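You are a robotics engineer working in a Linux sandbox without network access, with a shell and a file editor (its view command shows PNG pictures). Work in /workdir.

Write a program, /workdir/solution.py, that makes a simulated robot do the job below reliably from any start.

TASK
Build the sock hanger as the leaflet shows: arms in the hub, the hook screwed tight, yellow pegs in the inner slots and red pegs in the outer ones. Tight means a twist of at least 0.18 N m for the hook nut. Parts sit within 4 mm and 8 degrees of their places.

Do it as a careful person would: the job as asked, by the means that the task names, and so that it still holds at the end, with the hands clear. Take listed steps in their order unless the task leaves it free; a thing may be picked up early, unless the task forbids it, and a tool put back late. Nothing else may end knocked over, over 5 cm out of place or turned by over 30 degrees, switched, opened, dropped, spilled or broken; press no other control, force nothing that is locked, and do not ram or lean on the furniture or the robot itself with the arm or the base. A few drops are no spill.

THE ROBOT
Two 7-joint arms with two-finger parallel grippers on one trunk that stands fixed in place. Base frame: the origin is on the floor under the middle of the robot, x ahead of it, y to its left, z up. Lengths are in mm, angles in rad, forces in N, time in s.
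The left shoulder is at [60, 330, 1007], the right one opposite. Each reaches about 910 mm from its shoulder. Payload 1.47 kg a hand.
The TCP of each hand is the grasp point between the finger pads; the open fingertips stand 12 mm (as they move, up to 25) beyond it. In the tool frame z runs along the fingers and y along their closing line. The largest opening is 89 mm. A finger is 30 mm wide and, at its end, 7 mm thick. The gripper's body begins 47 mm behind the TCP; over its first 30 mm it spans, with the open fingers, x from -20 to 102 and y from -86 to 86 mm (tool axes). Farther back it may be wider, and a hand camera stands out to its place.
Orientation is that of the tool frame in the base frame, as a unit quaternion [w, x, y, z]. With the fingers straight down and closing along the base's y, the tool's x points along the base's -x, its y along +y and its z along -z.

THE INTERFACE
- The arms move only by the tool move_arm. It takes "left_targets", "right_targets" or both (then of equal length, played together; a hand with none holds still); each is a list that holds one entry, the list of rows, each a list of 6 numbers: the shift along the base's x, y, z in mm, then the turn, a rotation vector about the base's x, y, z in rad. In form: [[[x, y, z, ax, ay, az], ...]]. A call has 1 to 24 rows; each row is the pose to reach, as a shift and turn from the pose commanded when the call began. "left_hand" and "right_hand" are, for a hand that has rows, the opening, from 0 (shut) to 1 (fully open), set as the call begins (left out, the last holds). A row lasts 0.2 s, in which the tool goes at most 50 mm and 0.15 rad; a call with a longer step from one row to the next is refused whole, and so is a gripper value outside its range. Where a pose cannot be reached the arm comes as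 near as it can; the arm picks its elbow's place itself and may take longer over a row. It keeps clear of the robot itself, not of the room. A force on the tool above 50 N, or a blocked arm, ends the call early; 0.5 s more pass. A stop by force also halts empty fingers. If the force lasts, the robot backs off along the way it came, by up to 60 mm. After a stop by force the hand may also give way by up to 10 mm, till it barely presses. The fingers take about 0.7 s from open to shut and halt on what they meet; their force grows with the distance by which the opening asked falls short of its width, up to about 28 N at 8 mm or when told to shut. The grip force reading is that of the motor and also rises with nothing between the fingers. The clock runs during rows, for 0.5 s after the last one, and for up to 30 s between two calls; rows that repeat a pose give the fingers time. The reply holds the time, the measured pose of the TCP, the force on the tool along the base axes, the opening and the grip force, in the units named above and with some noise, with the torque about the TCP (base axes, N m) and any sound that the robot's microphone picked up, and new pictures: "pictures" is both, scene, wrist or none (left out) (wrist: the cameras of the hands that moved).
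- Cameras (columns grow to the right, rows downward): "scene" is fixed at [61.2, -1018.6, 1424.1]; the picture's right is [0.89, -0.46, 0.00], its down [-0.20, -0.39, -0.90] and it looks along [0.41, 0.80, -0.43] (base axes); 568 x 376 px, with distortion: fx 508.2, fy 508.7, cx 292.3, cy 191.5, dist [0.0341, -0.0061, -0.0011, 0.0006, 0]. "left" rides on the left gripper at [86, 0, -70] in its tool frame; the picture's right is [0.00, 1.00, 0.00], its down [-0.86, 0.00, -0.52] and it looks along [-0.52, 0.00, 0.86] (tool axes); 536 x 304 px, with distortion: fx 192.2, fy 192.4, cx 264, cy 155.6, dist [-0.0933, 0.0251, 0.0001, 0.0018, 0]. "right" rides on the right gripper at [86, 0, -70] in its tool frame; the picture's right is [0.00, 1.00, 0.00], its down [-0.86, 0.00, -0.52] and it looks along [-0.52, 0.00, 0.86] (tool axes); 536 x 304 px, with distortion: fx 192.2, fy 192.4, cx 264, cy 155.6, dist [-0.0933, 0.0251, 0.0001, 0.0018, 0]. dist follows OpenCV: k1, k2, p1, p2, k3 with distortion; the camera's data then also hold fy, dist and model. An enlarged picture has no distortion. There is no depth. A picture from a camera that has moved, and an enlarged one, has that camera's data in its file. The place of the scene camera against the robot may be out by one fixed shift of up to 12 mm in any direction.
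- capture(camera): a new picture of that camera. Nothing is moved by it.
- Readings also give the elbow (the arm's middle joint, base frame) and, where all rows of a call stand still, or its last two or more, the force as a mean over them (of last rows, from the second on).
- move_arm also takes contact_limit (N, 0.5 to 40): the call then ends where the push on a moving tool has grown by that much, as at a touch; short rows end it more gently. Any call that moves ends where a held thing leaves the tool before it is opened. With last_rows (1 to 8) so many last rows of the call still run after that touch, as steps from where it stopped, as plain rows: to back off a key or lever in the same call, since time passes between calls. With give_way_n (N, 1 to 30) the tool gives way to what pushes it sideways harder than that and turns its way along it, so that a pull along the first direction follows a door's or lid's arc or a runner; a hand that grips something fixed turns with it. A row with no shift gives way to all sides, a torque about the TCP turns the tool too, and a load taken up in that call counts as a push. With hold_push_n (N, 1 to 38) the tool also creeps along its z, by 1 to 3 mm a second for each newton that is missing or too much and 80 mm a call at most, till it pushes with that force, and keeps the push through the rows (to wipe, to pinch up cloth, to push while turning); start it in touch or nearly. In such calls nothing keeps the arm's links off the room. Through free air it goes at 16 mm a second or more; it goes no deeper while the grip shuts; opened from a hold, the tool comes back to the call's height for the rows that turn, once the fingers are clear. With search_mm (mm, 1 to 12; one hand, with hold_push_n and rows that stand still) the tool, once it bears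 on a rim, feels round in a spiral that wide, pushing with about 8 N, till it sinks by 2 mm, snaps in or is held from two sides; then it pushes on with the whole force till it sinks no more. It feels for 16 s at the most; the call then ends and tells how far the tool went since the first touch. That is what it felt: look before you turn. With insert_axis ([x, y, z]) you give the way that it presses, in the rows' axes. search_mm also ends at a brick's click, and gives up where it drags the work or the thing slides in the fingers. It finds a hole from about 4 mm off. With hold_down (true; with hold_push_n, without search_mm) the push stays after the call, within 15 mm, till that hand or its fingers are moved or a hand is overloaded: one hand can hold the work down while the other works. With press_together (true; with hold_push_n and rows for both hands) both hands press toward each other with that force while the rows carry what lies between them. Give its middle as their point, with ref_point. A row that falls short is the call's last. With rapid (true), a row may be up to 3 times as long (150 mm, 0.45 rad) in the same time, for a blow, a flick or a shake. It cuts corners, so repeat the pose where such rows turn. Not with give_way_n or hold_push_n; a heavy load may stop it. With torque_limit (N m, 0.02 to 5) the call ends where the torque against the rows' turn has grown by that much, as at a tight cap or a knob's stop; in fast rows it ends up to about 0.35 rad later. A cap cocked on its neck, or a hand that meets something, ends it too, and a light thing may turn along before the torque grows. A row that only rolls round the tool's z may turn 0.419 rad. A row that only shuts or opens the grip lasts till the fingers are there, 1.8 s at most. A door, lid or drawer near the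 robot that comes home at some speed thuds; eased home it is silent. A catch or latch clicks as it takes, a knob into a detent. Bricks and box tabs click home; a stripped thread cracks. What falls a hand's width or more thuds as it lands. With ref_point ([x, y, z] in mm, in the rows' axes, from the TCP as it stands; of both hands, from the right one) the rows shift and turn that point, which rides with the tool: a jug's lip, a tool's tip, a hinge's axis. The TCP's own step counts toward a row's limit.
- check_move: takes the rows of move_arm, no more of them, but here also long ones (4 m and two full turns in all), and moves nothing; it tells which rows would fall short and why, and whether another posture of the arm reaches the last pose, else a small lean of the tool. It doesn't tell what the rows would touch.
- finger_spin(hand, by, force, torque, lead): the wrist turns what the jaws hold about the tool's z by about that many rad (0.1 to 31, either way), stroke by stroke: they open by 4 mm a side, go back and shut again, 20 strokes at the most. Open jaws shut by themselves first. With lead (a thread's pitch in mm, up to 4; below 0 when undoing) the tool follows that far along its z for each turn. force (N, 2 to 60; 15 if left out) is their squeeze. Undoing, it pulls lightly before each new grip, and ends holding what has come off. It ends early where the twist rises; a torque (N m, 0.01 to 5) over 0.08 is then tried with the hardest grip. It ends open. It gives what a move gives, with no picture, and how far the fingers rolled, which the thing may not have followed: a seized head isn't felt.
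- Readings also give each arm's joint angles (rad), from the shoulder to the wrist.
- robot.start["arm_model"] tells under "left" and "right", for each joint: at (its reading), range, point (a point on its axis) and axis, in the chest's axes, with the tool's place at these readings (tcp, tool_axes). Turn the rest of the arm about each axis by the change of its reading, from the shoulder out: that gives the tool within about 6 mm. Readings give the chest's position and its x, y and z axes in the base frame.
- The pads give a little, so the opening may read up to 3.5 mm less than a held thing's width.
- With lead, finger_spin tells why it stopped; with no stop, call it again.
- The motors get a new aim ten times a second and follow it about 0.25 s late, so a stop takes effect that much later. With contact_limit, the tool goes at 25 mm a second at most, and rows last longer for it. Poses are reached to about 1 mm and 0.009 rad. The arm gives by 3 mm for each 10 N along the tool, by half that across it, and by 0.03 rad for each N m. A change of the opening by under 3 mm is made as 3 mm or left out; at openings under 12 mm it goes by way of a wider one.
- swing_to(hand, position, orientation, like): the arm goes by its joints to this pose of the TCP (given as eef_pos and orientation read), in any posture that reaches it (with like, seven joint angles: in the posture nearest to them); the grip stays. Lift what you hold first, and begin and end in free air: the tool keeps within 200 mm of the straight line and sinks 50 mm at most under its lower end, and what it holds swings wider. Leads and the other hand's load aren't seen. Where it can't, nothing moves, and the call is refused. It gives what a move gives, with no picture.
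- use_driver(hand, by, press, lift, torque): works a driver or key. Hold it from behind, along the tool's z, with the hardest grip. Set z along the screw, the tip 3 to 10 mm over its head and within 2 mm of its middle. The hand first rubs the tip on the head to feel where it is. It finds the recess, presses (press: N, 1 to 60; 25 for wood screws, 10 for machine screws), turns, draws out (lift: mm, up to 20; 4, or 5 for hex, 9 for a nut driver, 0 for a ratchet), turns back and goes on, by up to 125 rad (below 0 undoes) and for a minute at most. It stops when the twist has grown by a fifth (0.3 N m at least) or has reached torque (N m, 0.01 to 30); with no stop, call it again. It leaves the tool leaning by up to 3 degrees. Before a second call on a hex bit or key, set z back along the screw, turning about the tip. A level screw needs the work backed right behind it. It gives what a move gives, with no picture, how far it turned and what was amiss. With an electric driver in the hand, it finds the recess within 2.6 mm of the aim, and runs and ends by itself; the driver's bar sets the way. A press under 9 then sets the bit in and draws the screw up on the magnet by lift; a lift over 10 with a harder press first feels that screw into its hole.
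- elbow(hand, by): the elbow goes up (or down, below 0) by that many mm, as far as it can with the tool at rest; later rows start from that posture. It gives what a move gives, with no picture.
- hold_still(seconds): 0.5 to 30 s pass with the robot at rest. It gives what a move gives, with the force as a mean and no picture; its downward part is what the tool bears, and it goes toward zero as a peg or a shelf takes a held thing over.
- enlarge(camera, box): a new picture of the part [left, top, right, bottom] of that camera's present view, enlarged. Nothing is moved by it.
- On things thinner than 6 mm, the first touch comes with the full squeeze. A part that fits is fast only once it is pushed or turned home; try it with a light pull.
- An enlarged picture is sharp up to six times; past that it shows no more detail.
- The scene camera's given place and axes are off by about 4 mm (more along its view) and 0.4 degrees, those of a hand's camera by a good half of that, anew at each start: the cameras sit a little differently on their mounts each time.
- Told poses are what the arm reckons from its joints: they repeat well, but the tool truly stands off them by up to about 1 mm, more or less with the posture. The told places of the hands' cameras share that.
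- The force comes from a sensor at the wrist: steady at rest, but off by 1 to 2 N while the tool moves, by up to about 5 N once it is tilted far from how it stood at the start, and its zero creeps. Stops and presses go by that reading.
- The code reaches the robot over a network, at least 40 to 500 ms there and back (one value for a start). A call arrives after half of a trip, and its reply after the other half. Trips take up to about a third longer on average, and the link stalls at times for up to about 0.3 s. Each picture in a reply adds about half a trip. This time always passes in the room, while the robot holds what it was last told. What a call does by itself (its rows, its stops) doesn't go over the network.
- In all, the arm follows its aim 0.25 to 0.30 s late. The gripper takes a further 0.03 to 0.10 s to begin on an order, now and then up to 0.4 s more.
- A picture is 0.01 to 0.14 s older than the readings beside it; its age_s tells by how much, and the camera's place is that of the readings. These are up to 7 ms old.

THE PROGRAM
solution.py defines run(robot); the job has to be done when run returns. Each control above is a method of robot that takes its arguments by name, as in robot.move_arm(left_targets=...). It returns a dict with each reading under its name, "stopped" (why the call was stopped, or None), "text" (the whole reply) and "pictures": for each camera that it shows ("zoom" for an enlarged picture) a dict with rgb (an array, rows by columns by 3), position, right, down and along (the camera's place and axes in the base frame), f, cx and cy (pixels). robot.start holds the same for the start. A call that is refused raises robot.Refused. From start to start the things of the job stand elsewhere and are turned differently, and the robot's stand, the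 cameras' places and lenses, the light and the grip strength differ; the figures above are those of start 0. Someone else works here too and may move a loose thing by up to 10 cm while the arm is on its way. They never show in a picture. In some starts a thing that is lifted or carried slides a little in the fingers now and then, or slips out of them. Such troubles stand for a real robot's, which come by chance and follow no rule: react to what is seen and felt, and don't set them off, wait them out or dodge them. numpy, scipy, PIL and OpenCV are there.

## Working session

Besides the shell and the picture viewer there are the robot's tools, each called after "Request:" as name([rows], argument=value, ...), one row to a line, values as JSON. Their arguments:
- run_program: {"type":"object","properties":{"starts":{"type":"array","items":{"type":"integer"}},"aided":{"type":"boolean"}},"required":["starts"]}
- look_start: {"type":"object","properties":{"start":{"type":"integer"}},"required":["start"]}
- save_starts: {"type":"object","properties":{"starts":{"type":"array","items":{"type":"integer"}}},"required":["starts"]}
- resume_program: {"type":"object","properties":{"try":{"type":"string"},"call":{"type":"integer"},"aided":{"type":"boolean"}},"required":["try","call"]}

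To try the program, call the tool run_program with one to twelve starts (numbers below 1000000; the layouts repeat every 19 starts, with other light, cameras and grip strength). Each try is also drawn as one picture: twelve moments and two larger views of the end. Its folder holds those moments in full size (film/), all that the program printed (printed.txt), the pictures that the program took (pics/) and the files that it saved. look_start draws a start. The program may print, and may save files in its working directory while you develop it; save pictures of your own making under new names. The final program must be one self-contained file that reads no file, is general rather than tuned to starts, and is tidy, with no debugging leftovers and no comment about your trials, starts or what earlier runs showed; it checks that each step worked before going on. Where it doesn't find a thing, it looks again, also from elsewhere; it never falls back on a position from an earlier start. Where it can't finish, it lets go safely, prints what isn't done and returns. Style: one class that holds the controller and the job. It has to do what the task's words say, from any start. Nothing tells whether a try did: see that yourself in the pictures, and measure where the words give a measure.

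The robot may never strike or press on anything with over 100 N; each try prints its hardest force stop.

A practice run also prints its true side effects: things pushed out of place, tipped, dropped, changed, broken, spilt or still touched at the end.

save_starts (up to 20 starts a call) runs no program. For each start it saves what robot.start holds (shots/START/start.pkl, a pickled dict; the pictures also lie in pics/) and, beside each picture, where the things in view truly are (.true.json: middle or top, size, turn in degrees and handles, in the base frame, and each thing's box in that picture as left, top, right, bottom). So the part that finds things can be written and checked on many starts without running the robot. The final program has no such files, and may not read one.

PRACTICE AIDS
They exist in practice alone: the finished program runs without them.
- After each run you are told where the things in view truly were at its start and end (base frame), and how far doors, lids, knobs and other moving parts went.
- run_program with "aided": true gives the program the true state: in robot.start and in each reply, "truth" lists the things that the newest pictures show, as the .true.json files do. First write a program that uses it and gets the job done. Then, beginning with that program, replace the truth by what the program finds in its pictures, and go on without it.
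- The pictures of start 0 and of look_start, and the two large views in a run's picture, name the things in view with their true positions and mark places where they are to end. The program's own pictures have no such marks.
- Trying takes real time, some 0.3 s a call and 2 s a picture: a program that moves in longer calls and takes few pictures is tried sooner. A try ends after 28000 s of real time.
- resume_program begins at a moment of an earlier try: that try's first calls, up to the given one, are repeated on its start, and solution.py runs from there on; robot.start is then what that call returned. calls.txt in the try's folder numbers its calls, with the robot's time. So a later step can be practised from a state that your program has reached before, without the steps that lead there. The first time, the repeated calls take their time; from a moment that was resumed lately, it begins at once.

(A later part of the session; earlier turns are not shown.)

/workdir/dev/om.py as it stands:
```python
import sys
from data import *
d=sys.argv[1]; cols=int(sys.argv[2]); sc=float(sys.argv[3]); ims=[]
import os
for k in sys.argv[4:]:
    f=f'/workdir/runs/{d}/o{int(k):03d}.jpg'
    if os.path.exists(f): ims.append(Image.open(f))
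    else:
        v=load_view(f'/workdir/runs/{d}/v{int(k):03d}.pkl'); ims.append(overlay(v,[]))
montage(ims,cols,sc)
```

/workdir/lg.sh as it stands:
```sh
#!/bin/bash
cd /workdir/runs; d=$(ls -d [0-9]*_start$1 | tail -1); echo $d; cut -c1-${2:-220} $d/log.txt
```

```bash
cd /workdir; ./lg.sh 33 170 | sed -n '120,232p'; sed -n '385,403p' runs/024_start33/calls.txt | cut -c1-260
```

```text
    loc audit teal v[82, 83] s=0.09 n=272 d=[-0.2  2.7 -9. ] [ 1.   0.6 -0.5]
    loc view_hanger None v[94] s=0.88 n=721 d=[ 0.1 -0.2 -0.3] [ 0.  -0.1 -0. ]
SURVEY 2s table 740.4 [('hub', 492, 283, 798), ('yel', 330, -65, 784), ('yel', 402, -171, 784), ('yel', 328, -117, 784), ('yel', 405, -66, 784), ('red', 332, -13, 784), (
STEP call 292 t 535.5 mounted 3 hub [492.16 282.62 844.4 ] [34.21  0.    0.  ]
    loc inspect teal v[95, 96] s=0.32 n=205 d=[  6.3 -10.4   9.6] [-4.1  1.2  1.9]
    loc inspect teal v[95, 96] s=0.84 n=81 d=[-16.8  -1.4 -27.1] [-5.1 -1.6 -6.5]
    loc inspect teal v[95, 96] s=0.88 n=70 d=[0.6 0.3 1.2] [ 4.6 -1.2 -1.6]
    loc inspect teal v[95, 96] s=0.88 n=69 d=[ 0.  -0.3  0.2] [-0.1  0.   0.1]
    loc inspect teal v[95, 96] s=0.88 n=68 d=[ 0.  -0.1  0.3] [-0.1  0.   0. ]
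    loc inspect teal v[95, 96] s=0.88 n=68 d=[ 0.  -0.1  0.3] [-0.1  0.   0. ]
  plan arm None 0.8s call 298
  plan arm None 0.7s call 298
  plan arm None 0.6s call 298
  plan arm None 0.5s call 298
  plan arm [('left', [107.0, 0.0, -31.0], [-0.4, 0.0, 0.9], 1.3, 0.1), ('right', [52.0, 0.0, 15.0], [0.0, 0.0, -1.0], 0.8, 0.0), ('right', [52.0, 0.0, 15.0], [0.0, 0.0, -
better place [477.16 192.62 844.4 ] [34.21  0.    0.  ] [14.1]
    loc view_hanger None v[97] s=0.89 n=716 d=[-0.2  0.2 -0.3] [ 0.  -0.1 -0. ]
    loc seize white v[98] s=0.92 n=181 d=[-0.4 -0.6  0.3] [0.1 0.  0.3]
    loc seize white v[99] s=0.92 n=130 d=[0. 0. 0.] [-0.  -0.  -0.1]
    loc view_hanger None v[100] s=0.88 n=715 d=[ 0.4  0.6 -0.2] [ 0.  -0.1 -0.4]
  hub now [477.45 192.86 844.4 ] [33.99  0.    0.  ]
PRINT Setback 4: there is no way to bring the arm to its place
STOCK call 317
    loc view_hanger None v[101, 102] s=0.88 n=1449 d=[-0.   0.2 -0.5] [ 0.  -0.1 -0. ]
    loc audit teal v[101, 102] s=0.92 n=265 d=[ 0.4 -0.1  0.1] [0.5 2.5 0.4]
    loc audit teal v[101, 102] s=0.96 n=282 d=[-0.2  0.4  0.1] [-1.6 -0.9  0.4]
    loc audit teal v[101, 102] s=0.95 n=281 d=[-0.8 -0.4 -0.9] [ 1.5 -1.1  0.6]
    loc audit teal v[101, 102] s=0.18 n=289 d=[0.3 0.  0.4] [-0.3 -0.2  1.1]
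STEP call 323 t 609.0 mounted 3 hub [477.4  193.07 844.4 ] [33.99  0.    0.  ]
    loc inspect teal v[103, 104] s=0.30 n=291 d=[-15.9 -27.3 -37. ] [ -1.5  -4.  -10.8]
    loc inspect teal v[103, 104] s=0.41 n=245 d=[  2.8 -26.   28.1] [1.3 1.1 3.6]
    loc inspect teal v[103, 104] s=0.49 n=194 d=[ 2.8 -8.6  7.7] [-0.9 -0.3  0.9]
    loc inspect teal v[103, 104] s=0.55 n=203 d=[-2.1 -4.4  6.3] [-0.2  0.5 -0.6]
    loc inspect teal v[103, 104] s=0.59 n=206 d=[-0.3 -0.6 -0.9] [-1.3  0.2  0.1]
    loc inspect teal v[103, 104] s=0.57 n=219 d=[ 4.  -3.7  8.1] [ 0.2 -0.5  0.8]
PRINT Setback 5: the arm has to be looked for
STOCK call 329
    loc view_hanger None v[105, 106] s=0.88 n=1447 d=[ 0.2 -0.1 -0. ] [ 0.1 -0.1 -0. ]
    loc audit teal v[105, 106] s=0.88 n=299 d=[ 0.2 -0.3  1.4] [0.5 2.7 0.4]
    loc audit teal v[105, 106] s=0.91 n=303 d=[0.2 0.2 1.7] [-2.2 -0.8  0.5]
    loc audit teal v[105, 106] s=0.95 n=282 d=[-0.4 -0.3  0.4] [ 1.6 -1.4  0.5]
    loc audit teal v[105, 106] s=0.17 n=289 d=[0.5 0.1 1.7] [ 0.5  0.6 -0.3]
    loc view_hanger None v[119] s=0.89 n=715 d=[-0.3 -0.4 -0.4] [ 0.  -0.1  0. ]
SURVEY 3s table 740.4 [('hub', 477, 193, 798), ('yel', 330, -65, 784), ('yel', 402, -171, 784), ('yel', 328, -117, 784), ('yel', 405, -66, 784), ('red', 332, -13, 784), (
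STEP call 370 t 697.4 mounted 3 hub [477.25 192.6  844.4 ] [33.99  0.    0.  ]
    loc inspect teal v[120, 121] s=0.34 n=110 d=[ -0.3 -28.9  16.4] [-2.   0.8 -1.7]
    loc inspect teal v[120, 121] s=0.58 n=158 d=[-10.1  -9.6 -47.3] [ 44.3 -21.2  -5.2]
    loc inspect teal v[120, 121] s=0.59 n=162 d=[ 3.4  4.6 12.8] [-1.5  0.2  0.2]
    loc inspect teal v[120, 121] s=0.61 n=137 d=[ 6.2 -1.6 37. ] [-3.9  0.7  0.4]
    loc inspect teal v[120, 121] s=0.63 n=152 d=[2.5 4.3 8.3] [ 2.3 -0.5 -0.5]
    loc inspect teal v[120, 121] s=0.64 n=147 d=[-0.2  0.2 -1.3] [-1.2  0.2  0.2]
  plan arm None 1.2s call 376
  plan arm None 1.2s call 376
  plan arm None 1.1s call 376
better place None [13.46]
  hub now [477.25 192.6  844.4 ] [33.99  0.    0.  ]
PRINT Setback 6: there is no way to bring the arm to its place
STOCK call 376
    loc view_hanger None v[122, 123] s=0.89 n=1446 d=[ 0.4  0.3 -0.1] [ 0.  -0.1 -0. ]
    loc audit teal v[122, 123] s=0.89 n=302 d=[ 0.3 -0.3  1.7] [0.4 2.9 0.4]
    loc audit teal v[122, 123] s=0.93 n=282 d=[0.1 0.1 1. ] [-2.  -0.5  0.4]
    loc audit teal v[122, 123] s=0.94 n=282 d=[-0.4 -0.3  0.5] [ 1.6 -1.4  0.5]
    loc audit teal v[122, 123] s=0.12 n=263 d=[-0.1  0.1  1.1] [-0.1 -0.3  0.3]
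STEP call 382 t 737.4 mounted 3 hub [477.62 192.88 844.4 ] [33.97  0.    0.  ]
    loc inspect teal v[124, 125] s=0.75 n=108 d=[ -27.   -14.2 -107.7] [-1.3  0.5  0.2]
    loc inspect teal v[124, 125] s=0.77 n=109 d=[-0.7 -0.2 -3.8] [ 0.  -0.1  0. ]
  plan arm None 1.2s call 388
  plan arm None 1.2s call 388
  plan arm None 1.0s call 388
  plan arm None 1.1s call 388
  plan arm None 0.8s call 388
  plan arm None 1.0s call 388
  plan arm None 0.8s call 388
  plan arm None 1.1s call 388
  plan arm None 0.9s call 388
  plan arm None 1.0s call 388
  plan arm None 0.9s call 388
  plan arm None 1.1s call 388
  plan arm None 0.9s call 388
  plan arm None 1.1s call 388
  plan arm None 0.8s call 388
  plan arm None 1.1s call 388
  plan arm None 0.8s call 388
  plan arm None 1.0s call 388
  plan arm None 0.9s call 388
  plan arm None 1.1s call 388
  plan arm None 1.0s call 388
  plan arm None 1.1s call 388
  plan arm None 1.0s call 388
  plan arm None 1.2s call 388
  plan arm None 1.1s call 388
better place None [15.63]
  hub now [477.62 192.88 844.4 ] [33.97  0.    0.  ]
PRINT Setback 7: there is no way to bring the arm to its place
STOCK call 388
    loc view_hanger None v[126, 127] s=0.89 n=1448 d=[-0.2  0.  -0.2] [ 0.1 -0.1  0. ]
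    loc audit teal v[126, 127] s=0.90 n=302 d=[ 0.4 -0.3  1.5] [0.4 2.9 0.4]
    loc audit teal v[126, 127] s=0.96 n=263 d=[-0.   0.3  0.6] [-1.9 -0.7  0.4]
    loc audit teal v[126, 127] s=0.94 n=282 d=[-0.5 -0.3  0.2] [ 1.6 -1.3  0.5]
    loc audit teal v[126, 127] s=0.17 n=296 d=[0.2 0.  1.3] [1.7 1.1 0.2]
STEP call 394 t 785.6 mounted 3 hub [477.46 192.91 844.4 ] [33.98  0.    0.  ]
    stop 395 stopped (left hand): the force on the tool passed its limit at 298 N (the readings are from after th
PRINT Setback 8: the left hand was stopped on its way: stopped (left hand): the force on the tool passed its limit at 298 N (the readings are from after the stop); the co
STOCK call 395
    loc view_hanger None v[128, 129] s=0.88 n=1451 d=[-2.   0.1 -0.3] [ 0.1 -0.1  0.9]
    loc audit teal v[128, 129] s=0.90 n=265 d=[ 0.3 -0.   0.3] [-0.1  2.1  0.3]
    loc audit teal v[128, 129] s=0.94 n=283 d=[-0.1  0.2  0.8] [-1.7 -0.9  0.3]
    loc audit teal v[128, 129] s=0.93 n=282 d=[-0.8 -0.4 -0.7] [ 1.7 -1.   0.6]
    loc audit teal v[128, 129] s=0.18 n=291 d=[0.3 0.  0.9] [-0.  -0.2  0.4]
STEP call 401 t 796.5 mounted 3 hub [475.47 193.   844.4 ] [34.86  0.    0.  ]
    stop 402 stopped (left hand): the force on the tool passed its limit at 190 N (the readings are from after th
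PRINT Setback 9: the left hand was stopped on its way: stopped (left hand): the force on the tool passed its limit at 190 N (the readings are from after the stop); the co
STOCK call 402
385 743.8 s enlarge
386 746.7 s swing_to
387 747.8 s move_arm
388 748.2 s enlarge
389 780.4 s swing_to
390 781.5 s move_arm
391 781.9 s enlarge
392 784.5 s swing_to
393 785.6 s move_arm
394 786.0 s enlarge
395 789.5 s swing_to
396 791.3 s swing_to
397 792.4 s move_arm
398 792.8 s enlarge
399 795.4 s swing_to
400 796.5 s move_arm
401 796.9 s enlarge
402 800.4 s swing_to
403 802.1 s swing_to
```

View /workdir/runs/024_start33/film.png

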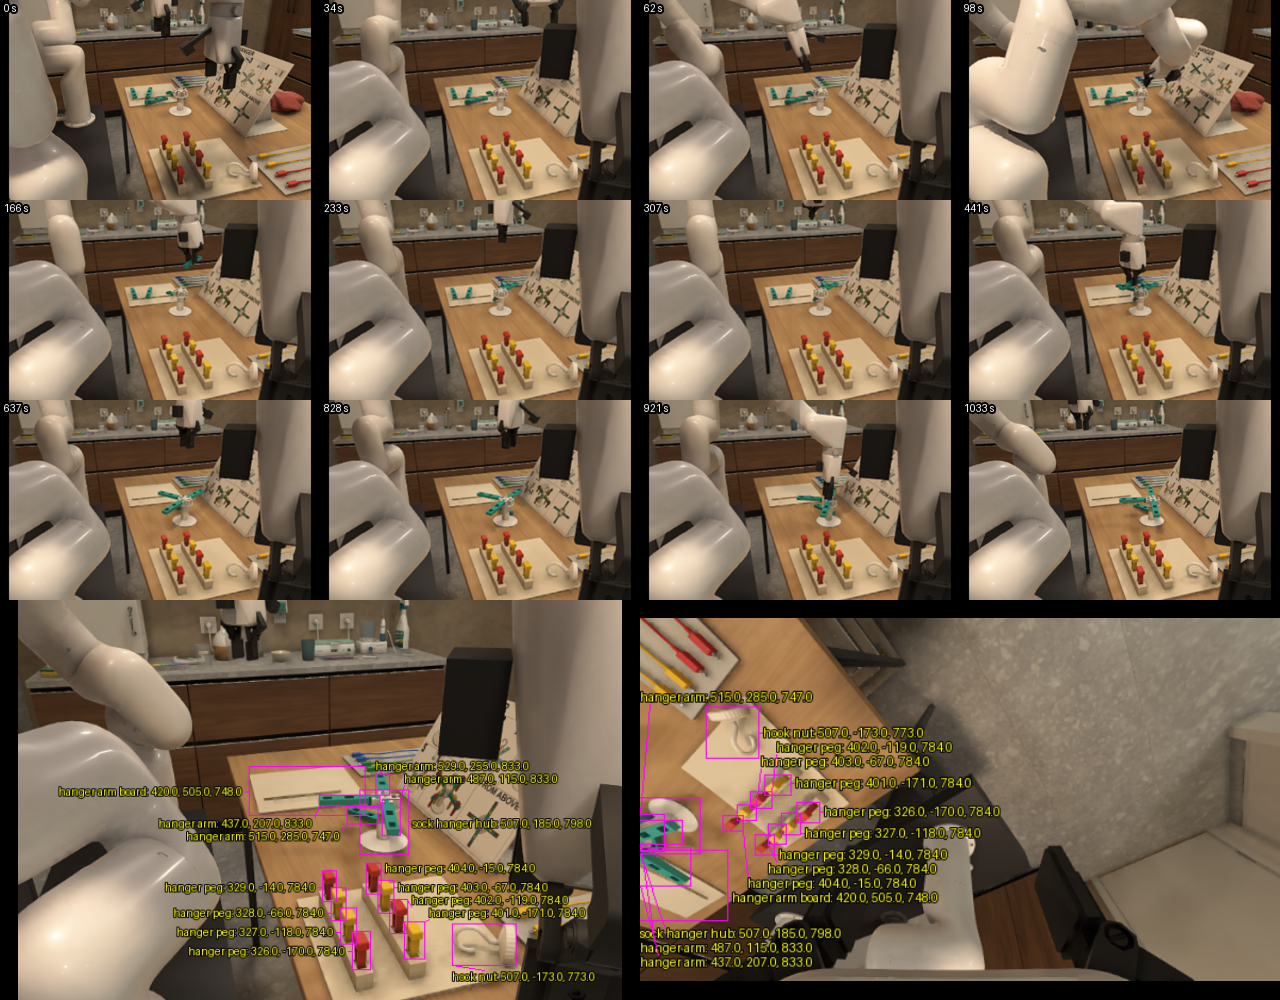

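```bash
cd /workdir/dev; python om.py 024_start33 3 0.8 95 96 103 104 120 121 124 125; cat p2_vision.py
```

```text
# ---------------------------------------------------------------- pictures

def camera_pose(picture):
    return frame(picture["position"], picture["right"], picture["down"], picture["along"])


def make_view(rgb, f, middle, camera, blinds):
    """A distortion-free picture with its camera's pose and the (pose, shape) pairs that block it."""
    image = cv2.GaussianBlur(np.sqrt(rgb), (0, 0), 0.7)
    grain = np.median(norm(np.diff(image, axis=1), axis=2))
    return Record(rgb=rgb, image=image, threshold=max(0.011, 1.5 * grain), camera=camera, blinds=blinds,
                  f=f, middle=np.array(middle), size=np.array(rgb.shape[1::-1]), maps={})


def reduced(view, point):
    """The view at about a pixel for each mm at the point."""
    scale = min(1.0, 1.1 * norm(point - view.camera[:3, 3]) / view.f)
    rgb = cv2.resize(view.rgb, None, fx=scale, fy=scale, interpolation=cv2.INTER_AREA)
    return make_view(rgb, view.f * scale, (view.middle + 0.5) * scale - 0.5, view.camera, view.blinds)


def project(view, points):
    local = (points - view.camera[:3, 3]) @ view.camera[:3, :3]
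    return view.middle + view.f * local[..., :2] / np.maximum(local[..., 2:], 1.0)


def inside(view, pixels, border):
    return ((pixels >= border) & (pixels <= view.size - 1 - border)).all(-1)


def sample(image, pixels):
    pixels = pixels.astype(np.float32)
    return cv2.remap(image, pixels[..., 0], pixels[..., 1], cv2.INTER_LINEAR, borderMode=cv2.BORDER_REPLICATE)


def unblocked(view, points):
    """Which points lie behind none of the view's blinds."""
    eye, clear = view.camera[:3, 3], np.ones(len(points), bool)
    rays = unit(points - eye)
    for place, blind in view.blinds:
        near = clear & (norm(np.cross(rays, apply(place, blind.centre) - eye), axis=1) < blind.radius + 2)
        if near.any():
            back = inv(place)
            clear[near] = ~hidden(blind, apply(back, points[near]), apply(back, eye), 0.8)
    return clear


def visible_edges(view, body, pose, border=3):
    """The edge samples that the view shows: their points in the body's frame, pixels and normals."""
    local_eye = apply(inv(pose), view.camera[:3, 3])
    points, tangents, radii = np.split(body.edges, [3, 6], axis=1)
    rays = unit(points - local_eye)
    across = np.cross(tangents, rays)
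    points = points + unit(across) * radii
    world = apply(pose, points)
    pixels = project(view, world)
    along = unit(project(view, apply(pose, points + tangents)) - pixels)
    shown = inside(view, pixels, border) & (norm(across, axis=1) > 0.25) & ~hidden(body, points, local_eye, -0.25)
    shown[shown] = unblocked(view, world[shown])
    return points[shown], pixels[shown], np.c_[along[:, 1], -along[:, 0]][shown]


def find_edges(view, pixels, normals, window):
    """The offset along each normal to the likeliest edge within the window, and whether there is one."""
    offsets = np.arange(-window - 1, window + 1.1, 0.5)
    lines = pixels[:, None] + offsets[:, None] * normals[:, None]
    side = np.c_[-normals[:, 1], normals[:, 0]][:, None]
    profile = sum(sample(view.image, lines + k * side) for k in (-1.5, 0, 1.5)) / 3
    slope = norm(profile[:, 2:] - profile[:, :-2], axis=2)
    before, here, after, offsets = slope[:, :-2], slope[:, 1:-1], slope[:, 2:], offsets[2:-2]
    peaks = (here >= before) & (here > after) & (here > view.threshold)
    merit = peaks * np.sqrt(here) * np.exp(-(offsets / (0.85 * window)) ** 2)
    best = np.arange(len(pixels)), merit.argmax(1)
    bend = np.minimum(before[best] - 2 * here[best] + after[best], -1e-9)
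    return offsets[best[1]] + np.clip(0.25 * (before[best] - after[best]) / bend, -0.5, 0.5), merit[best] > 0


def match_edges(view, body, pose, window):
    points, pixels, normals = visible_edges(view, body, pose)
    if not len(points):
        return points, pixels, normals, 0
    offsets, found = find_edges(view, pixels, normals, window)
    return points[found], (pixels + offsets[:, None] * normals)[found], normals[found], len(points)


def edge_errors(view, pose, points, targets, normals):
    """Pixel errors with their derivatives by a nudge of the body and by a nudge of the camera."""
    relative = inv(view.camera) @ pose
    local = apply(relative, points)
    flat = local[:, :2] / local[:, 2:]
    errors = ((view.middle + view.f * flat - targets) * normals).sum(1)
    slope = np.c_[normals, -(normals * flat).sum(1)] * view.f / local[:, 2:]
    own = slope @ relative[:3, :3]
    return errors, np.c_[own, np.cross(points, own)], -np.c_[slope, np.cross(local, slope)]


def fit(body, pose, views, windows, spread, pivot=None, trim=None):
    """Moves a pose until the body's edges lie on those of the views.

    spread is the expected error of the pose along and about the axes of pivot, by default the base's axes
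    at the body's centre. With trim, the like spread of the camera's mount, the views' cameras are corrected
    too. The result's score is the share of the visible samples that lie on an edge.
    """
    pivot = shift(*apply(pose, body.centre)) if pivot is None else pivot
    offset = inv(pivot) @ pose
    stiffness = 1 / np.square(np.r_[spread, trim if trim else [1e-6] * 6])
    gone = np.zeros(12)
    for window in windows:
        matches = [match_edges(view, body, pivot @ offset, window) for view in views]
        for _ in range(3):
            terms = [edge_errors(view, pivot, apply(offset, points), targets, normals)
                     for view, (points, targets, normals, _) in zip(views, matches)]
            errors = np.concatenate([term[0] for term in terms])
            slopes = np.vstack([np.c_[term[1], term[2]] for term in terms])
            weighted = slopes.T / (max(0.5, window / 4) ** 2 + errors ** 2) / 4
            step = -np.linalg.solve(weighted @ slopes + np.diag(stiffness), weighted @ errors + stiffness * gone)
            gone += step
            pivot = pivot @ nudge(step[:6])
            for view in views if trim else ():
                view.camera = view.camera @ nudge(step[6:])
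    count = sum(match[3] for match in matches)
    return Record(pose=pivot @ offset, count=count, score=np.exp(-errors ** 2).sum() / max(count, 25 * len(views)))
```

View /tmp/m.png

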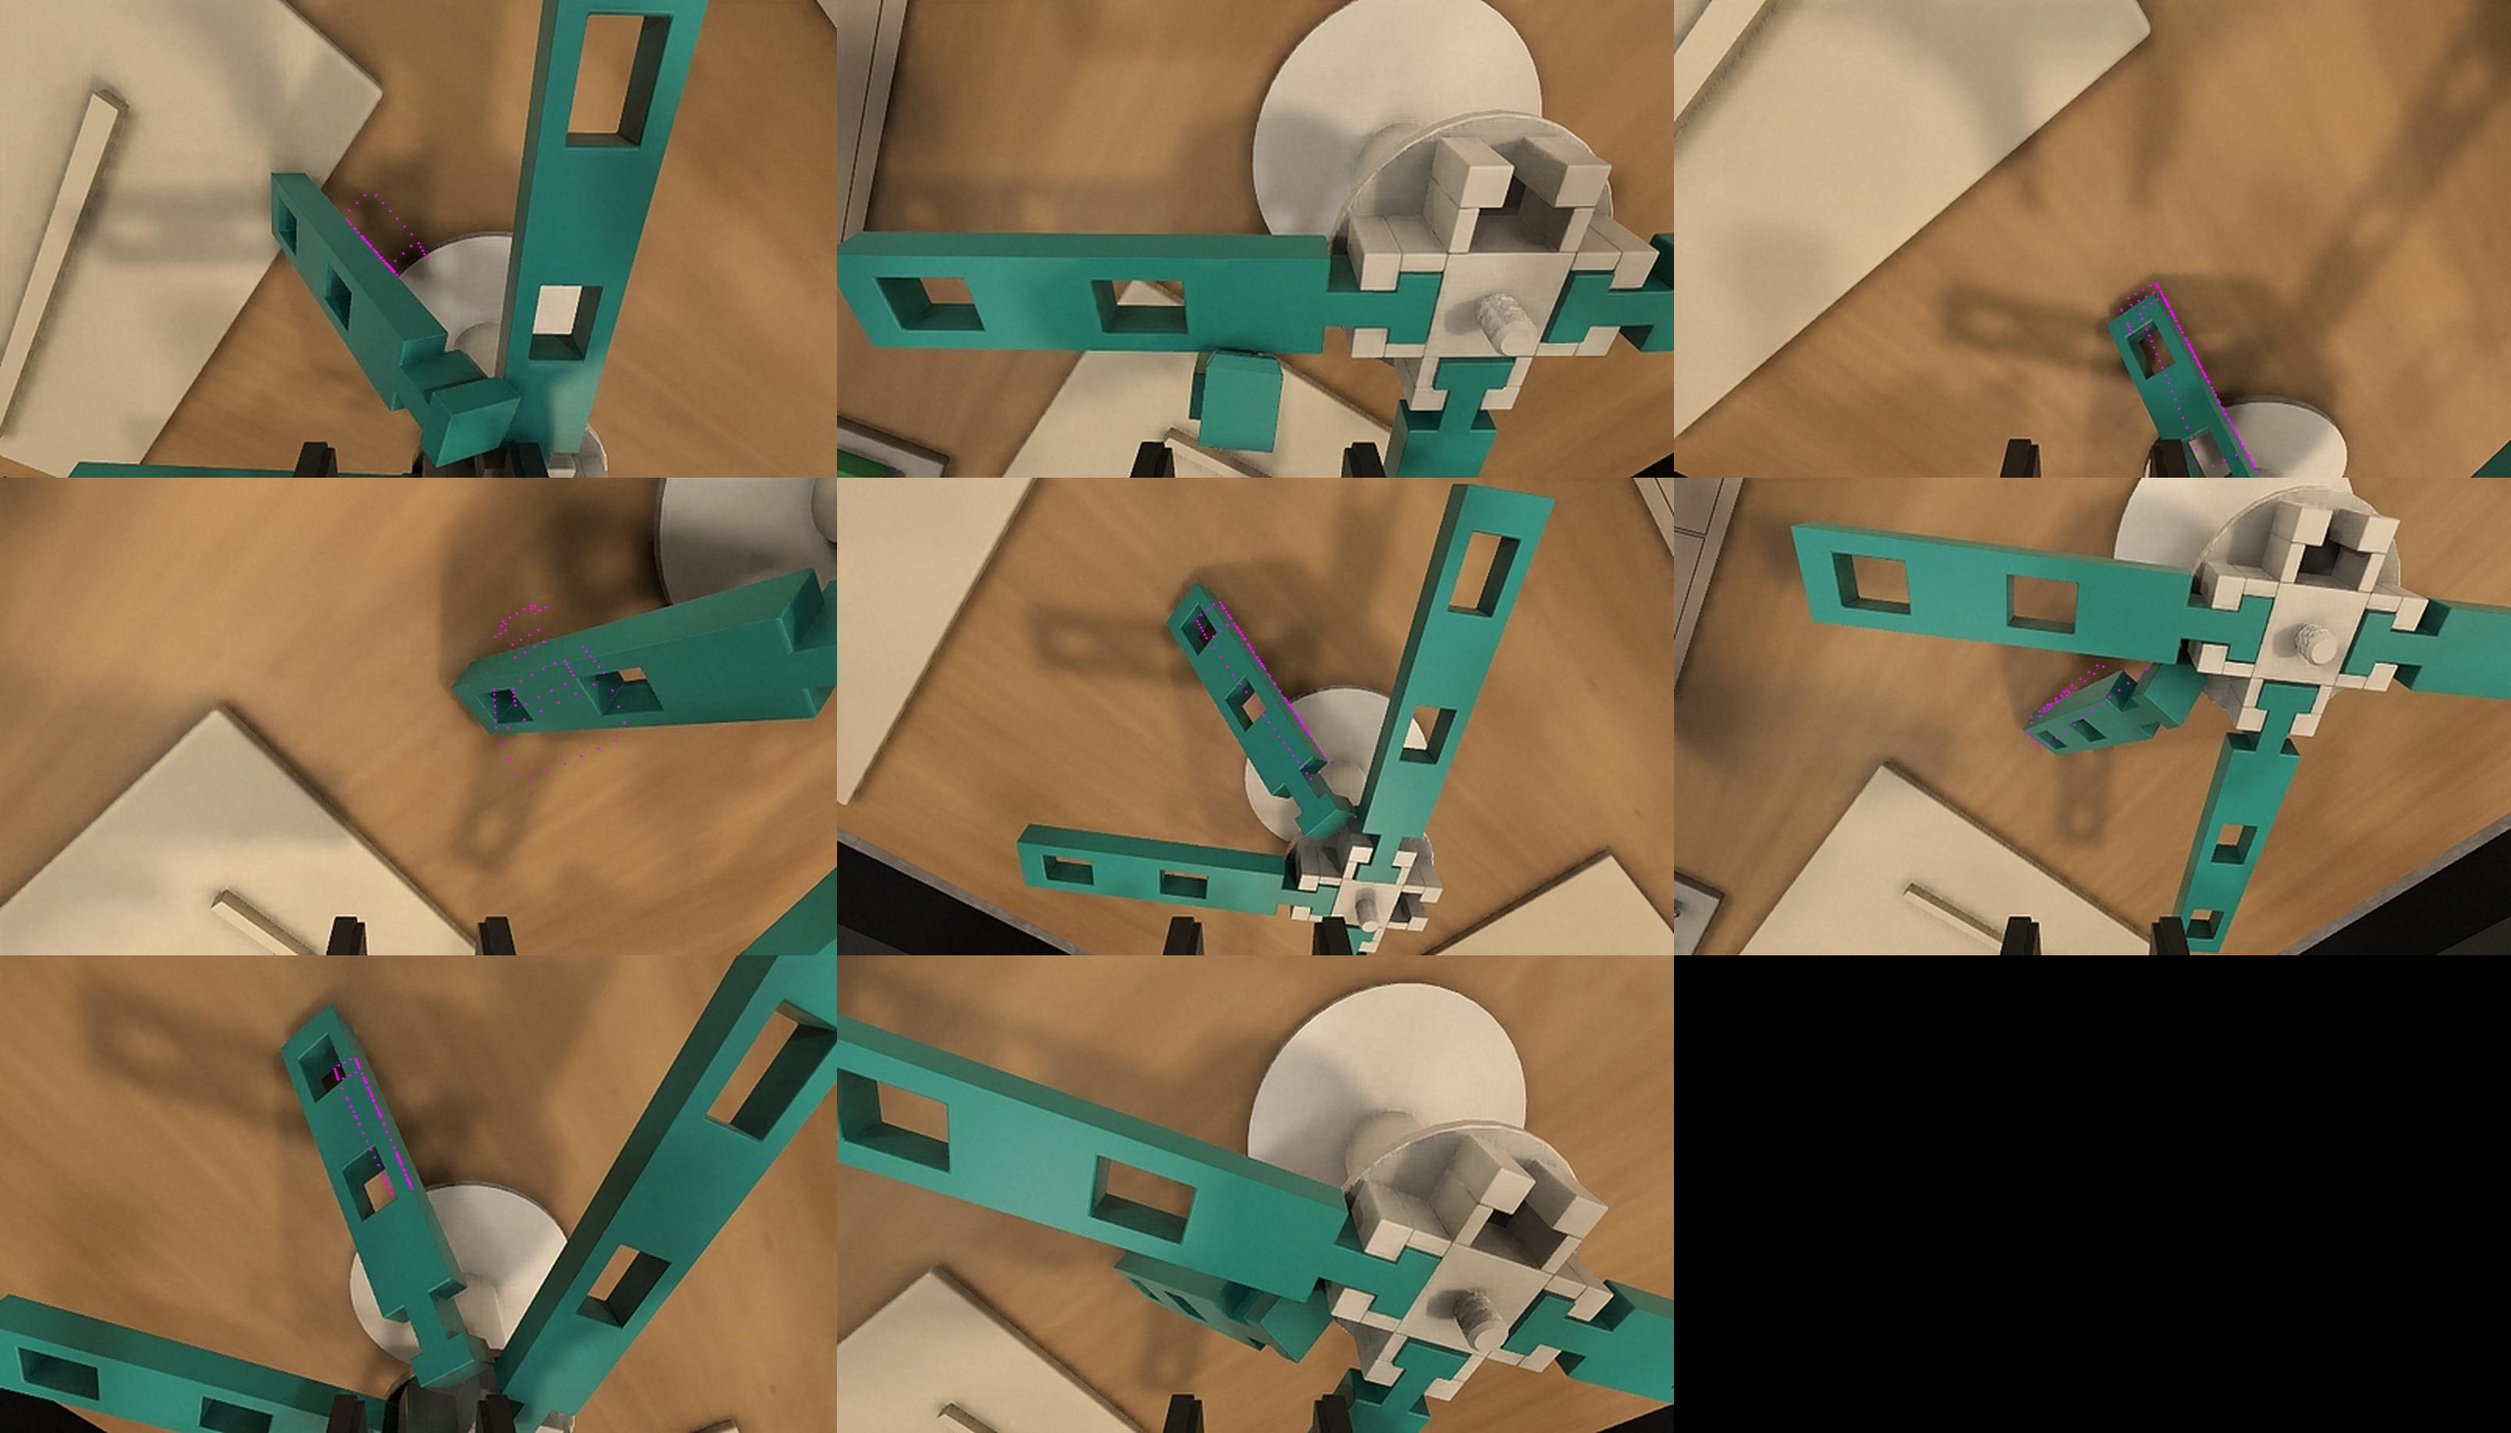

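```bash
cd /workdir/dev; cat p1_geometry.py
```

```text
"""Builds the sock hanger: arms into the hub, hook nut screwed tight, yellow pegs, red pegs.

Every part is located by fitting its edge model to pictures from the hand cameras. Grasps, hand-overs
and paths are chosen with the arms' own kinematics and a clearance check. Poses are 4 x 4 matrices in
the base frame; lengths are in mm and angles in rad.
"""
from functools import lru_cache
from itertools import islice, permutations, product
from types import SimpleNamespace as Record

import cv2
import numpy as np
from numpy.linalg import inv, norm
from scipy import ndimage
from scipy.spatial import ConvexHull
from scipy.spatial.transform import Rotation

HANDS = ("left", "right")
OTHER = {"left": "right", "right": "left"}
X, Y, Z = np.eye(3)
PI = np.pi
FULL_OPENING = 88.9
TABLE_HEIGHT = 740.0
BOARD = 8.0                                # thickness of the boards that the parts lie on
HUB_HEIGHT = 104.0                         # from the table to the top of the hub's crown
ARM_SEAT = 12.55                           # from the hub's axis to the head of a seated arm
SLOTS = {"yellow": 59.5, "red": 103.5}     # from an arm's head to the slot for each colour
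PEG_HEAD, PEG_LENGTH = 12.0, 71.8
STUD = 12.0                                # height of the threaded stud over the crown
THREAD, CLAMPED, PITCH = 8.0, 2.0, 2.0     # the nut's height over the crown as it catches and when down; its pitch
TIGHT, PUSH = 0.25, 28.0                   # the least twist accepted, in N m, and the push that holds the hub, in N
BINS, SPAN = 12, 70                        # edge directions told apart; the widest slide, in pixels
RING = 58.1                                # from the nut's underside to the middle of its hook
FOUND = 0.45                               # the least score of a fit that is believed


class Setback(Exception):
    """A step did not work; the job goes on from what is seen afterwards."""


def among(thing, things):
    return any(thing is other for other in things)


def cheapest(options, bound, extra):
    """The option whose bound and extra cost add up to the least, or None; options come sorted by their bound."""
    best, least = None, np.inf
    for option in options:
        if bound(option) >= least - 0.2:
            break
        if bound(option) + extra(option) < least:
            best, least = option, bound(option) + extra(option)
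    return best


# ---------------------------------------------------------------- poses

def shift(x=0.0, y=0.0, z=0.0):
    pose = np.eye(4)
    pose[:3, 3] = x, y, z
    return pose


def turn(x=0.0, y=0.0, z=0.0):
    pose = np.eye(4)
    pose[:3, :3] = Rotation.from_rotvec([x, y, z]).as_matrix()
    return pose


def frame(origin, x, y, z):
    pose = shift(*origin)
    pose[:3, :3] = Rotation.from_matrix(np.column_stack([x, y, z])).as_matrix()
    return pose


def nudge(step):
    return shift(*step[:3]) @ turn(*step[3:])


def apply(pose, points):
    return np.asarray(points, float) @ pose[:3, :3].T + pose[:3, 3]


def unit(v):
    return v / (norm(v, axis=-1, keepdims=True) + 1e-12)


def between(a, b):
    """The shift and the rotation vector, in base axes, that lead from pose a to pose b."""
    return np.r_[b[:3, 3] - a[:3, 3], Rotation.from_matrix(b[:3, :3] @ a[:3, :3].T).as_rotvec()]


def advance(pose, step):
    moved = turn(*step[3:]) @ pose
    moved[:3, 3] = pose[:3, 3] + step[:3]
    return moved


def apart(a, b):
    step = between(a, b)
    return norm(step[:3]), norm(step[3:])


def about(point, rotation):
    return shift(*point) @ rotation @ shift(*-np.asarray(point, float))


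def heading(v):
    return np.arctan2(v[1], v[0])


def wrap(angle, period=2 * PI):
    return (angle + period / 2) % period - period / 2


def upright(yaw, lean=0.0):
    """Tool pointing down with its camera towards yaw; lean swings the fingers towards the camera."""
    return turn(z=yaw) @ turn(x=PI) @ turn(y=lean)


# ---------------------------------------------------------------- shapes

def box(x0, x1, y0, y1, z0, z1):
    return np.array(list(product((x0, x1), (y0, y1), (z0, z1))), float)


def drum(*rings, sides=16):
    """Corners of a convex body of revolution given as (radius, height) pairs."""
    a = np.arange(sides) * 2 * PI / sides
    return np.vstack([np.c_[r * np.cos(a), r * np.sin(a), np.full(sides, z)] for r, z in rings])


def line(a, b, count, radius=0.0):
    """Edge samples as rows of point, tangent and radius; a radius marks the outline of a rod."""
    a, b = np.array(a, float), np.array(b, float)
    t = (np.arange(count)[:, None] + 0.75) / (count + 0.5)
    return np.c_[a + t * (b - a), np.tile(unit(b - a), (count, 1)), np.full(count, radius)]


def rod(a, b, count, radius):
    return np.vstack([line(a, b, count, radius), line(a, b, count, -radius)])


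def circle(radius, z, count):
    a = np.arange(count) * 2 * PI / count
    flat = np.zeros(count)
    return np.c_[radius * np.cos(a), radius * np.sin(a), flat + z, -np.sin(a), np.cos(a), flat, flat]


def outline(corners, z, counts):
    ends = zip(corners, corners[1:] + corners[:1], counts)
    return np.vstack([line((*a, z), (*b, z), n) for a, b, n in ends])


def rectangle(x0, x1, half, z, counts):
    return outline([(x0, half), (x1, half), (x1, -half), (x0, -half)], z, counts * 2)


def moved_edges(pose, edges):
    return np.c_[apply(pose, edges[:, :3]), edges[:, 3:6] @ pose[:3, :3].T, edges[:, 6]]


def skin_of(bodies, spacing):
    """Points that cover the surfaces of convex bodies."""
    points = []
    for corners in bodies:
        for triangle in corners[ConvexHull(corners).simplices]:
            n = int(norm(triangle - np.roll(triangle, 1, 0), axis=1).max() / spacing * 1.5) + 1
            weights = [(i, j, n - i - j) for i in range(n + 1) for j in range(n + 1 - i)]
            points.append(np.array(weights) / n @ triangle)
    points = np.vstack(points)
    first = np.unique(np.round(points / spacing), axis=0, return_index=True)[1]
    return np.vstack([points[first], *[corners for corners in bodies if len(corners) <= 16]])


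def shape(bodies, edges=(), spacing=8.0):
    """A rigid thing: convex bodies for clearance and occlusion, edges for fitting."""
    planes = [np.unique(ConvexHull(corners).equations.round(5), axis=0) for corners in bodies]
    corners = np.vstack(bodies)
    centre = (corners.min(0) + corners.max(0)) / 2
    return Record(bodies=bodies, planes=np.vstack(planes), corners=corners, centre=centre,
                  starts=np.cumsum([0] + [len(p) for p in planes[:-1]]),
                  radius=norm(corners - centre, axis=1).max(), skin=skin_of(bodies, spacing),
                  edges=np.vstack(edges) if len(edges) else None)


def hub_shape():
    """Origin in the middle of the crown's top, a T-slot on each of the x and y axes."""
    bodies = [box(-12.2, 12.2, -12.2, 12.2, -20, 0), drum((32, -24), (32, -20), sides=24), drum((4, 0), (4, STUD)),
              drum((15, -99), (15, -24)), drum((50, -HUB_HEIGHT), (50, -98.6), sides=24)]
    edges = [circle(32, -19.7, 48), circle(49.9, -98.6, 72)]
    for k in range(4):
        pose = turn(z=k * PI / 2)
        parts = [line((12.2, -8.45, 0), (12.2, 8.45, 0), 5)]
        for s in (1, -1):
            wall = [(12.2, 8.45 * s), (20.9, 8.45 * s), (20.9, 4.5 * s), (27.95, 4.5 * s), (27.95, 12.15 * s),
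                    (12.2, 12.15 * s)]
            parts += [outline(wall, 0, [3, 2, 3, 3, 5])] + [line((*c, 0), (*c, -20), 3) for c in wall[2:5]]
            bodies += [apply(pose, box(11, 28, 8.45 * s, 12.2 * s, -20, 0)),
                       apply(pose, box(20.9, 28, 4.5 * s, 12.2 * s, -20, 0))]
        edges.append(moved_edges(pose, np.vstack(parts)))
    return shape(bodies, edges)


def arm_shape():
    """Origin on the top face at the end of the T-head, x towards the tip."""
    half = [(0, 7.9), (7.8, 7.9), (7.8, 3.95), (21.65, 3.95), (21.65, 10.95), (121.35, 10.95)]
    edges = [outline(half + [(x, -y) for x, y in half[::-1]], 0, [3, 2, 4, 3, 20, 6, 20, 3, 4, 2, 3, 5]),
             rectangle(21.65, 121.35, 10.95, -11.8, [20, 6])]
    for s in (1, -1):
        edges += [line((x, 10.95 * s, 0), (x, 10.95 * s, -11.8), 3) for x in (21.65, 121.35)]
        edges += [line((x, 7.9 * s, 0), (x, 7.9 * s, -17.3), 4) for x in (0, 7.8)]
        edges += [line((9, 2.3 * s, -19.8), (23, 2.3 * s, -19.8), 4), line((2, 6.2 * s, -19.8), (6, 6.2 * s, -19.8), 2)]
    edges += [rectangle(x - 9.15, x + 9.15, 6.28, z, [5, 4]) for x in SLOTS.values() for z in (0, -11.8)]
    bodies = [np.vstack([box(0, 7.8, -7.9, 7.9, -17.5, 0), box(1.7, 6.1, -6.2, 6.2, -19.9, -19)]),
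              np.vstack([box(7, 25.3, -3.95, 3.95, -17.5, 0), box(7, 23.6, -2.3, 2.3, -19.9, -19)]),
              box(21.65, 121.35, 6.28, 10.95, -11.8, 0), box(21.65, 121.35, -10.95, -6.28, -11.8, 0)]
    bodies += [box(a, b, -10.95, 10.95, -11.8, 0) for a, b in ((21.65, 50.35), (68.65, 94.35), (112.65, 121.35))]
    return shape(bodies, edges)


def peg_shape():
    """Origin in the middle of the head's top, x along the head, the legs towards -z."""
    legs = [(8.55, -14.5), (8.35, -24), (6.95, -44), (6.9, -63), (4.65, -PEG_LENGTH)]
    edges = [rectangle(-11.9, 11.9, 7.92, z, [7, 5]) for z in (-1.2, -11.2)]
    edges.append(rectangle(-4.65, 4.65, 5.55, -PEG_LENGTH, [3, 4]))
    for s, t in product((1, -1), repeat=2):
        edges.append(line((11.9 * s, 7.92 * t, -1.2), (11.9 * s, 7.92 * t, -11.2), 3))
        edges += [line((a[0] * s, 5.55 * t, a[1]), (b[0] * s, 5.55 * t, b[1]), n)
                  for a, b, n in zip(legs, legs[1:], (3, 5, 5, 3))]
    rings = [box(-x, x, -5.55, 5.55, z, z) for x, z in legs]
    bodies = [np.vstack([box(-11.9, 11.9, -7.92, 7.92, -11.2, -1.2), box(-10.8, 10.8, -6.8, 6.8, -PEG_HEAD, 0)]),
              np.vstack(rings[:3]), np.vstack(rings[2:])]
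    return shape(bodies, edges, 6.0)


def nut_shape():
    """Origin in the middle of the disc's underside, z up the hook, which bulges towards +x."""
    path = [(0, 0, 18.7), (0, 0, 29.6)]
    path += [(21.05 * np.cos(a), 0, RING + 21.05 * np.sin(a)) for a in np.linspace(-0.59, 3.6, 11)]
    edges = [circle(26, 0, 40), circle(26, 11.9, 40), circle(5.4, 0, 10), rod((0, 0, 1), (0, 0, 11), 4, 27.3)]
    edges += [rod(a, b, n, 4) for a, b, n in zip(path, path[1:], [4, 7] + [2] * 10)]
    bodies = [drum((26, 0), (26, 11.9), (7.7, 18.7), sides=24)]
    for a, b in zip(np.array(path), np.array(path[1:])):
        along = unit(b - a)
        bodies.append(apply(frame(a, Y, np.cross(along, Y), along), drum((4, 0), (4, norm(b - a)), sides=6)))
    return shape(bodies, edges)


def leaflet_shape():
    """Origin in the middle of the front lower edge, x to the back."""
    edges = [line((0, -209, 6), (0, 209, 6), 40)] + [line((0, y, 6), (48, y, 90), 16) for y in (-209, 209)]
    bodies = [np.vstack([box(0, 193, -210, 210, 0, 6), box(147, 153, -210, 210, 268, 268)])]
    return shape(bodies, edges, 80.0)


def joined(members):
    """One shape, for fitting only, out of (pose, shape) pairs."""
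    counts = np.cumsum([0] + [len(body.planes) for _, body in members])
    return Record(planes=np.vstack([body.planes @ inv(pose) for pose, body in members]), centre=members[0][1].centre,
                  starts=np.concatenate([body.starts + count for (_, body), count in zip(members, counts)]),
                  edges=np.vstack([moved_edges(pose, body.edges) for pose, body in members]))


def fingertip(opening):
    """How far the fingertips stand beyond the TCP."""
    return np.sqrt(55.0 ** 2 - (opening / 2 - 9) ** 2) - 30


@lru_cache(maxsize=None)
def gripper_shape(opening):
    tip, y = fingertip(opening), opening / 2
    knuckle = 49 + 0.42 * opening, -32 - 0.36 * opening
    bodies = [np.vstack([box(-20, 20, -42, 42, -49, -48), box(-27, 27, -52, 52, -90, -62),
                         box(-38, 38, -40, 40, -150, -140)]),
              box(-55, -27, -14, 14, -130, -76), box(70, 105, -15, 15, -97, -48),
              np.vstack([box(35, 36, -6, 6, -122, -106), box(79, 80, -6, 6, -92, -76)])]
    for s in (1, -1):
        link = [(y, tip - 44), (y + 13, tip - 36), knuckle, (knuckle[0], knuckle[1] - 10), (50, -82), (15, -52)]
        bodies += [np.vstack([box(-15.5, 15.5, s * y, s * (y + 6.5), tip - 45, tip - 3.5),
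                              box(-12, 12, s * y, s * (y + 6), tip - 1, tip)]),
                   box(-9, 9, s * (y + 6), s * (y + 13), tip - 45, tip - 9),
                   np.array([(x, s * a, b) for a, b in link for x in (-15, 15)])]
    hand = shape(bodies, spacing=13.0)
    hand.blinds = shape(bodies[:1] + bodies[4:], spacing=100.0)
    hand.skin = np.vstack([hand.skin, skin_of([bodies[4], bodies[7]], 6.0)])
    return hand


def distance(body, points):
    """A lower bound of each point's distance from a shape, in the shape's frame; negative inside."""
    heights = points @ body.planes[:, :3].T + body.planes[:, 3]
    return np.maximum.reduceat(heights, body.starts, axis=1).min(1)


def strayed(body, a, b):
    """How far any corner of a shape moves between two poses."""
    return norm(apply(a, body.corners) - apply(b, body.corners), axis=1).max()


def gap(points, obstacles, radii=0.0):
    """The least distance, up to 40 mm, of points or balls from (pose, shape) pairs."""
    least, radii = 40.0, np.broadcast_to(radii, len(points))
    for pose, body in obstacles:
        near = norm(points - apply(pose, body.centre), axis=1) < body.radius + radii + least
        if near.any():
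            least = min(least, (distance(body, apply(inv(pose), points[near])) - radii[near]).min())
    return least


def room(pose, body, obstacles):
    """The least distance of a shape from (pose, shape) pairs, tested from both sides."""
    skins = [apply(place, other.skin) for place, other in obstacles]
    return min(gap(apply(pose, body.skin), obstacles), gap(np.vstack(skins), [(pose, body)]))


def hidden(body, points, eye, margin):
    """Which points the shape, grown by the margin, hides from the eye; all in the shape's frame."""
    normals = body.planes[:, :3].T
    rate = (eye - points) @ normals
    rate[np.abs(rate) < 1e-9] = 1e-9
    t = (margin - body.planes[:, 3] - points @ normals) / rate
    enter = np.maximum.reduceat(np.where(rate < 0, t, 0), body.starts, axis=1)
    leave = np.minimum.reduceat(np.where(rate > 0, t, 1), body.starts, axis=1)
    return (np.maximum(enter, 0) < np.minimum(leave, 1)).any(1)


HUB, ARM, PEG, NUT, LEAFLET = hub_shape(), arm_shape(), peg_shape(), nut_shape(), leaflet_shape()
RACK = shape([box(-28, 28, -13, 13, -PEG_LENGTH, -43)])    # the piece of rack round a peg, in the peg's frame
```

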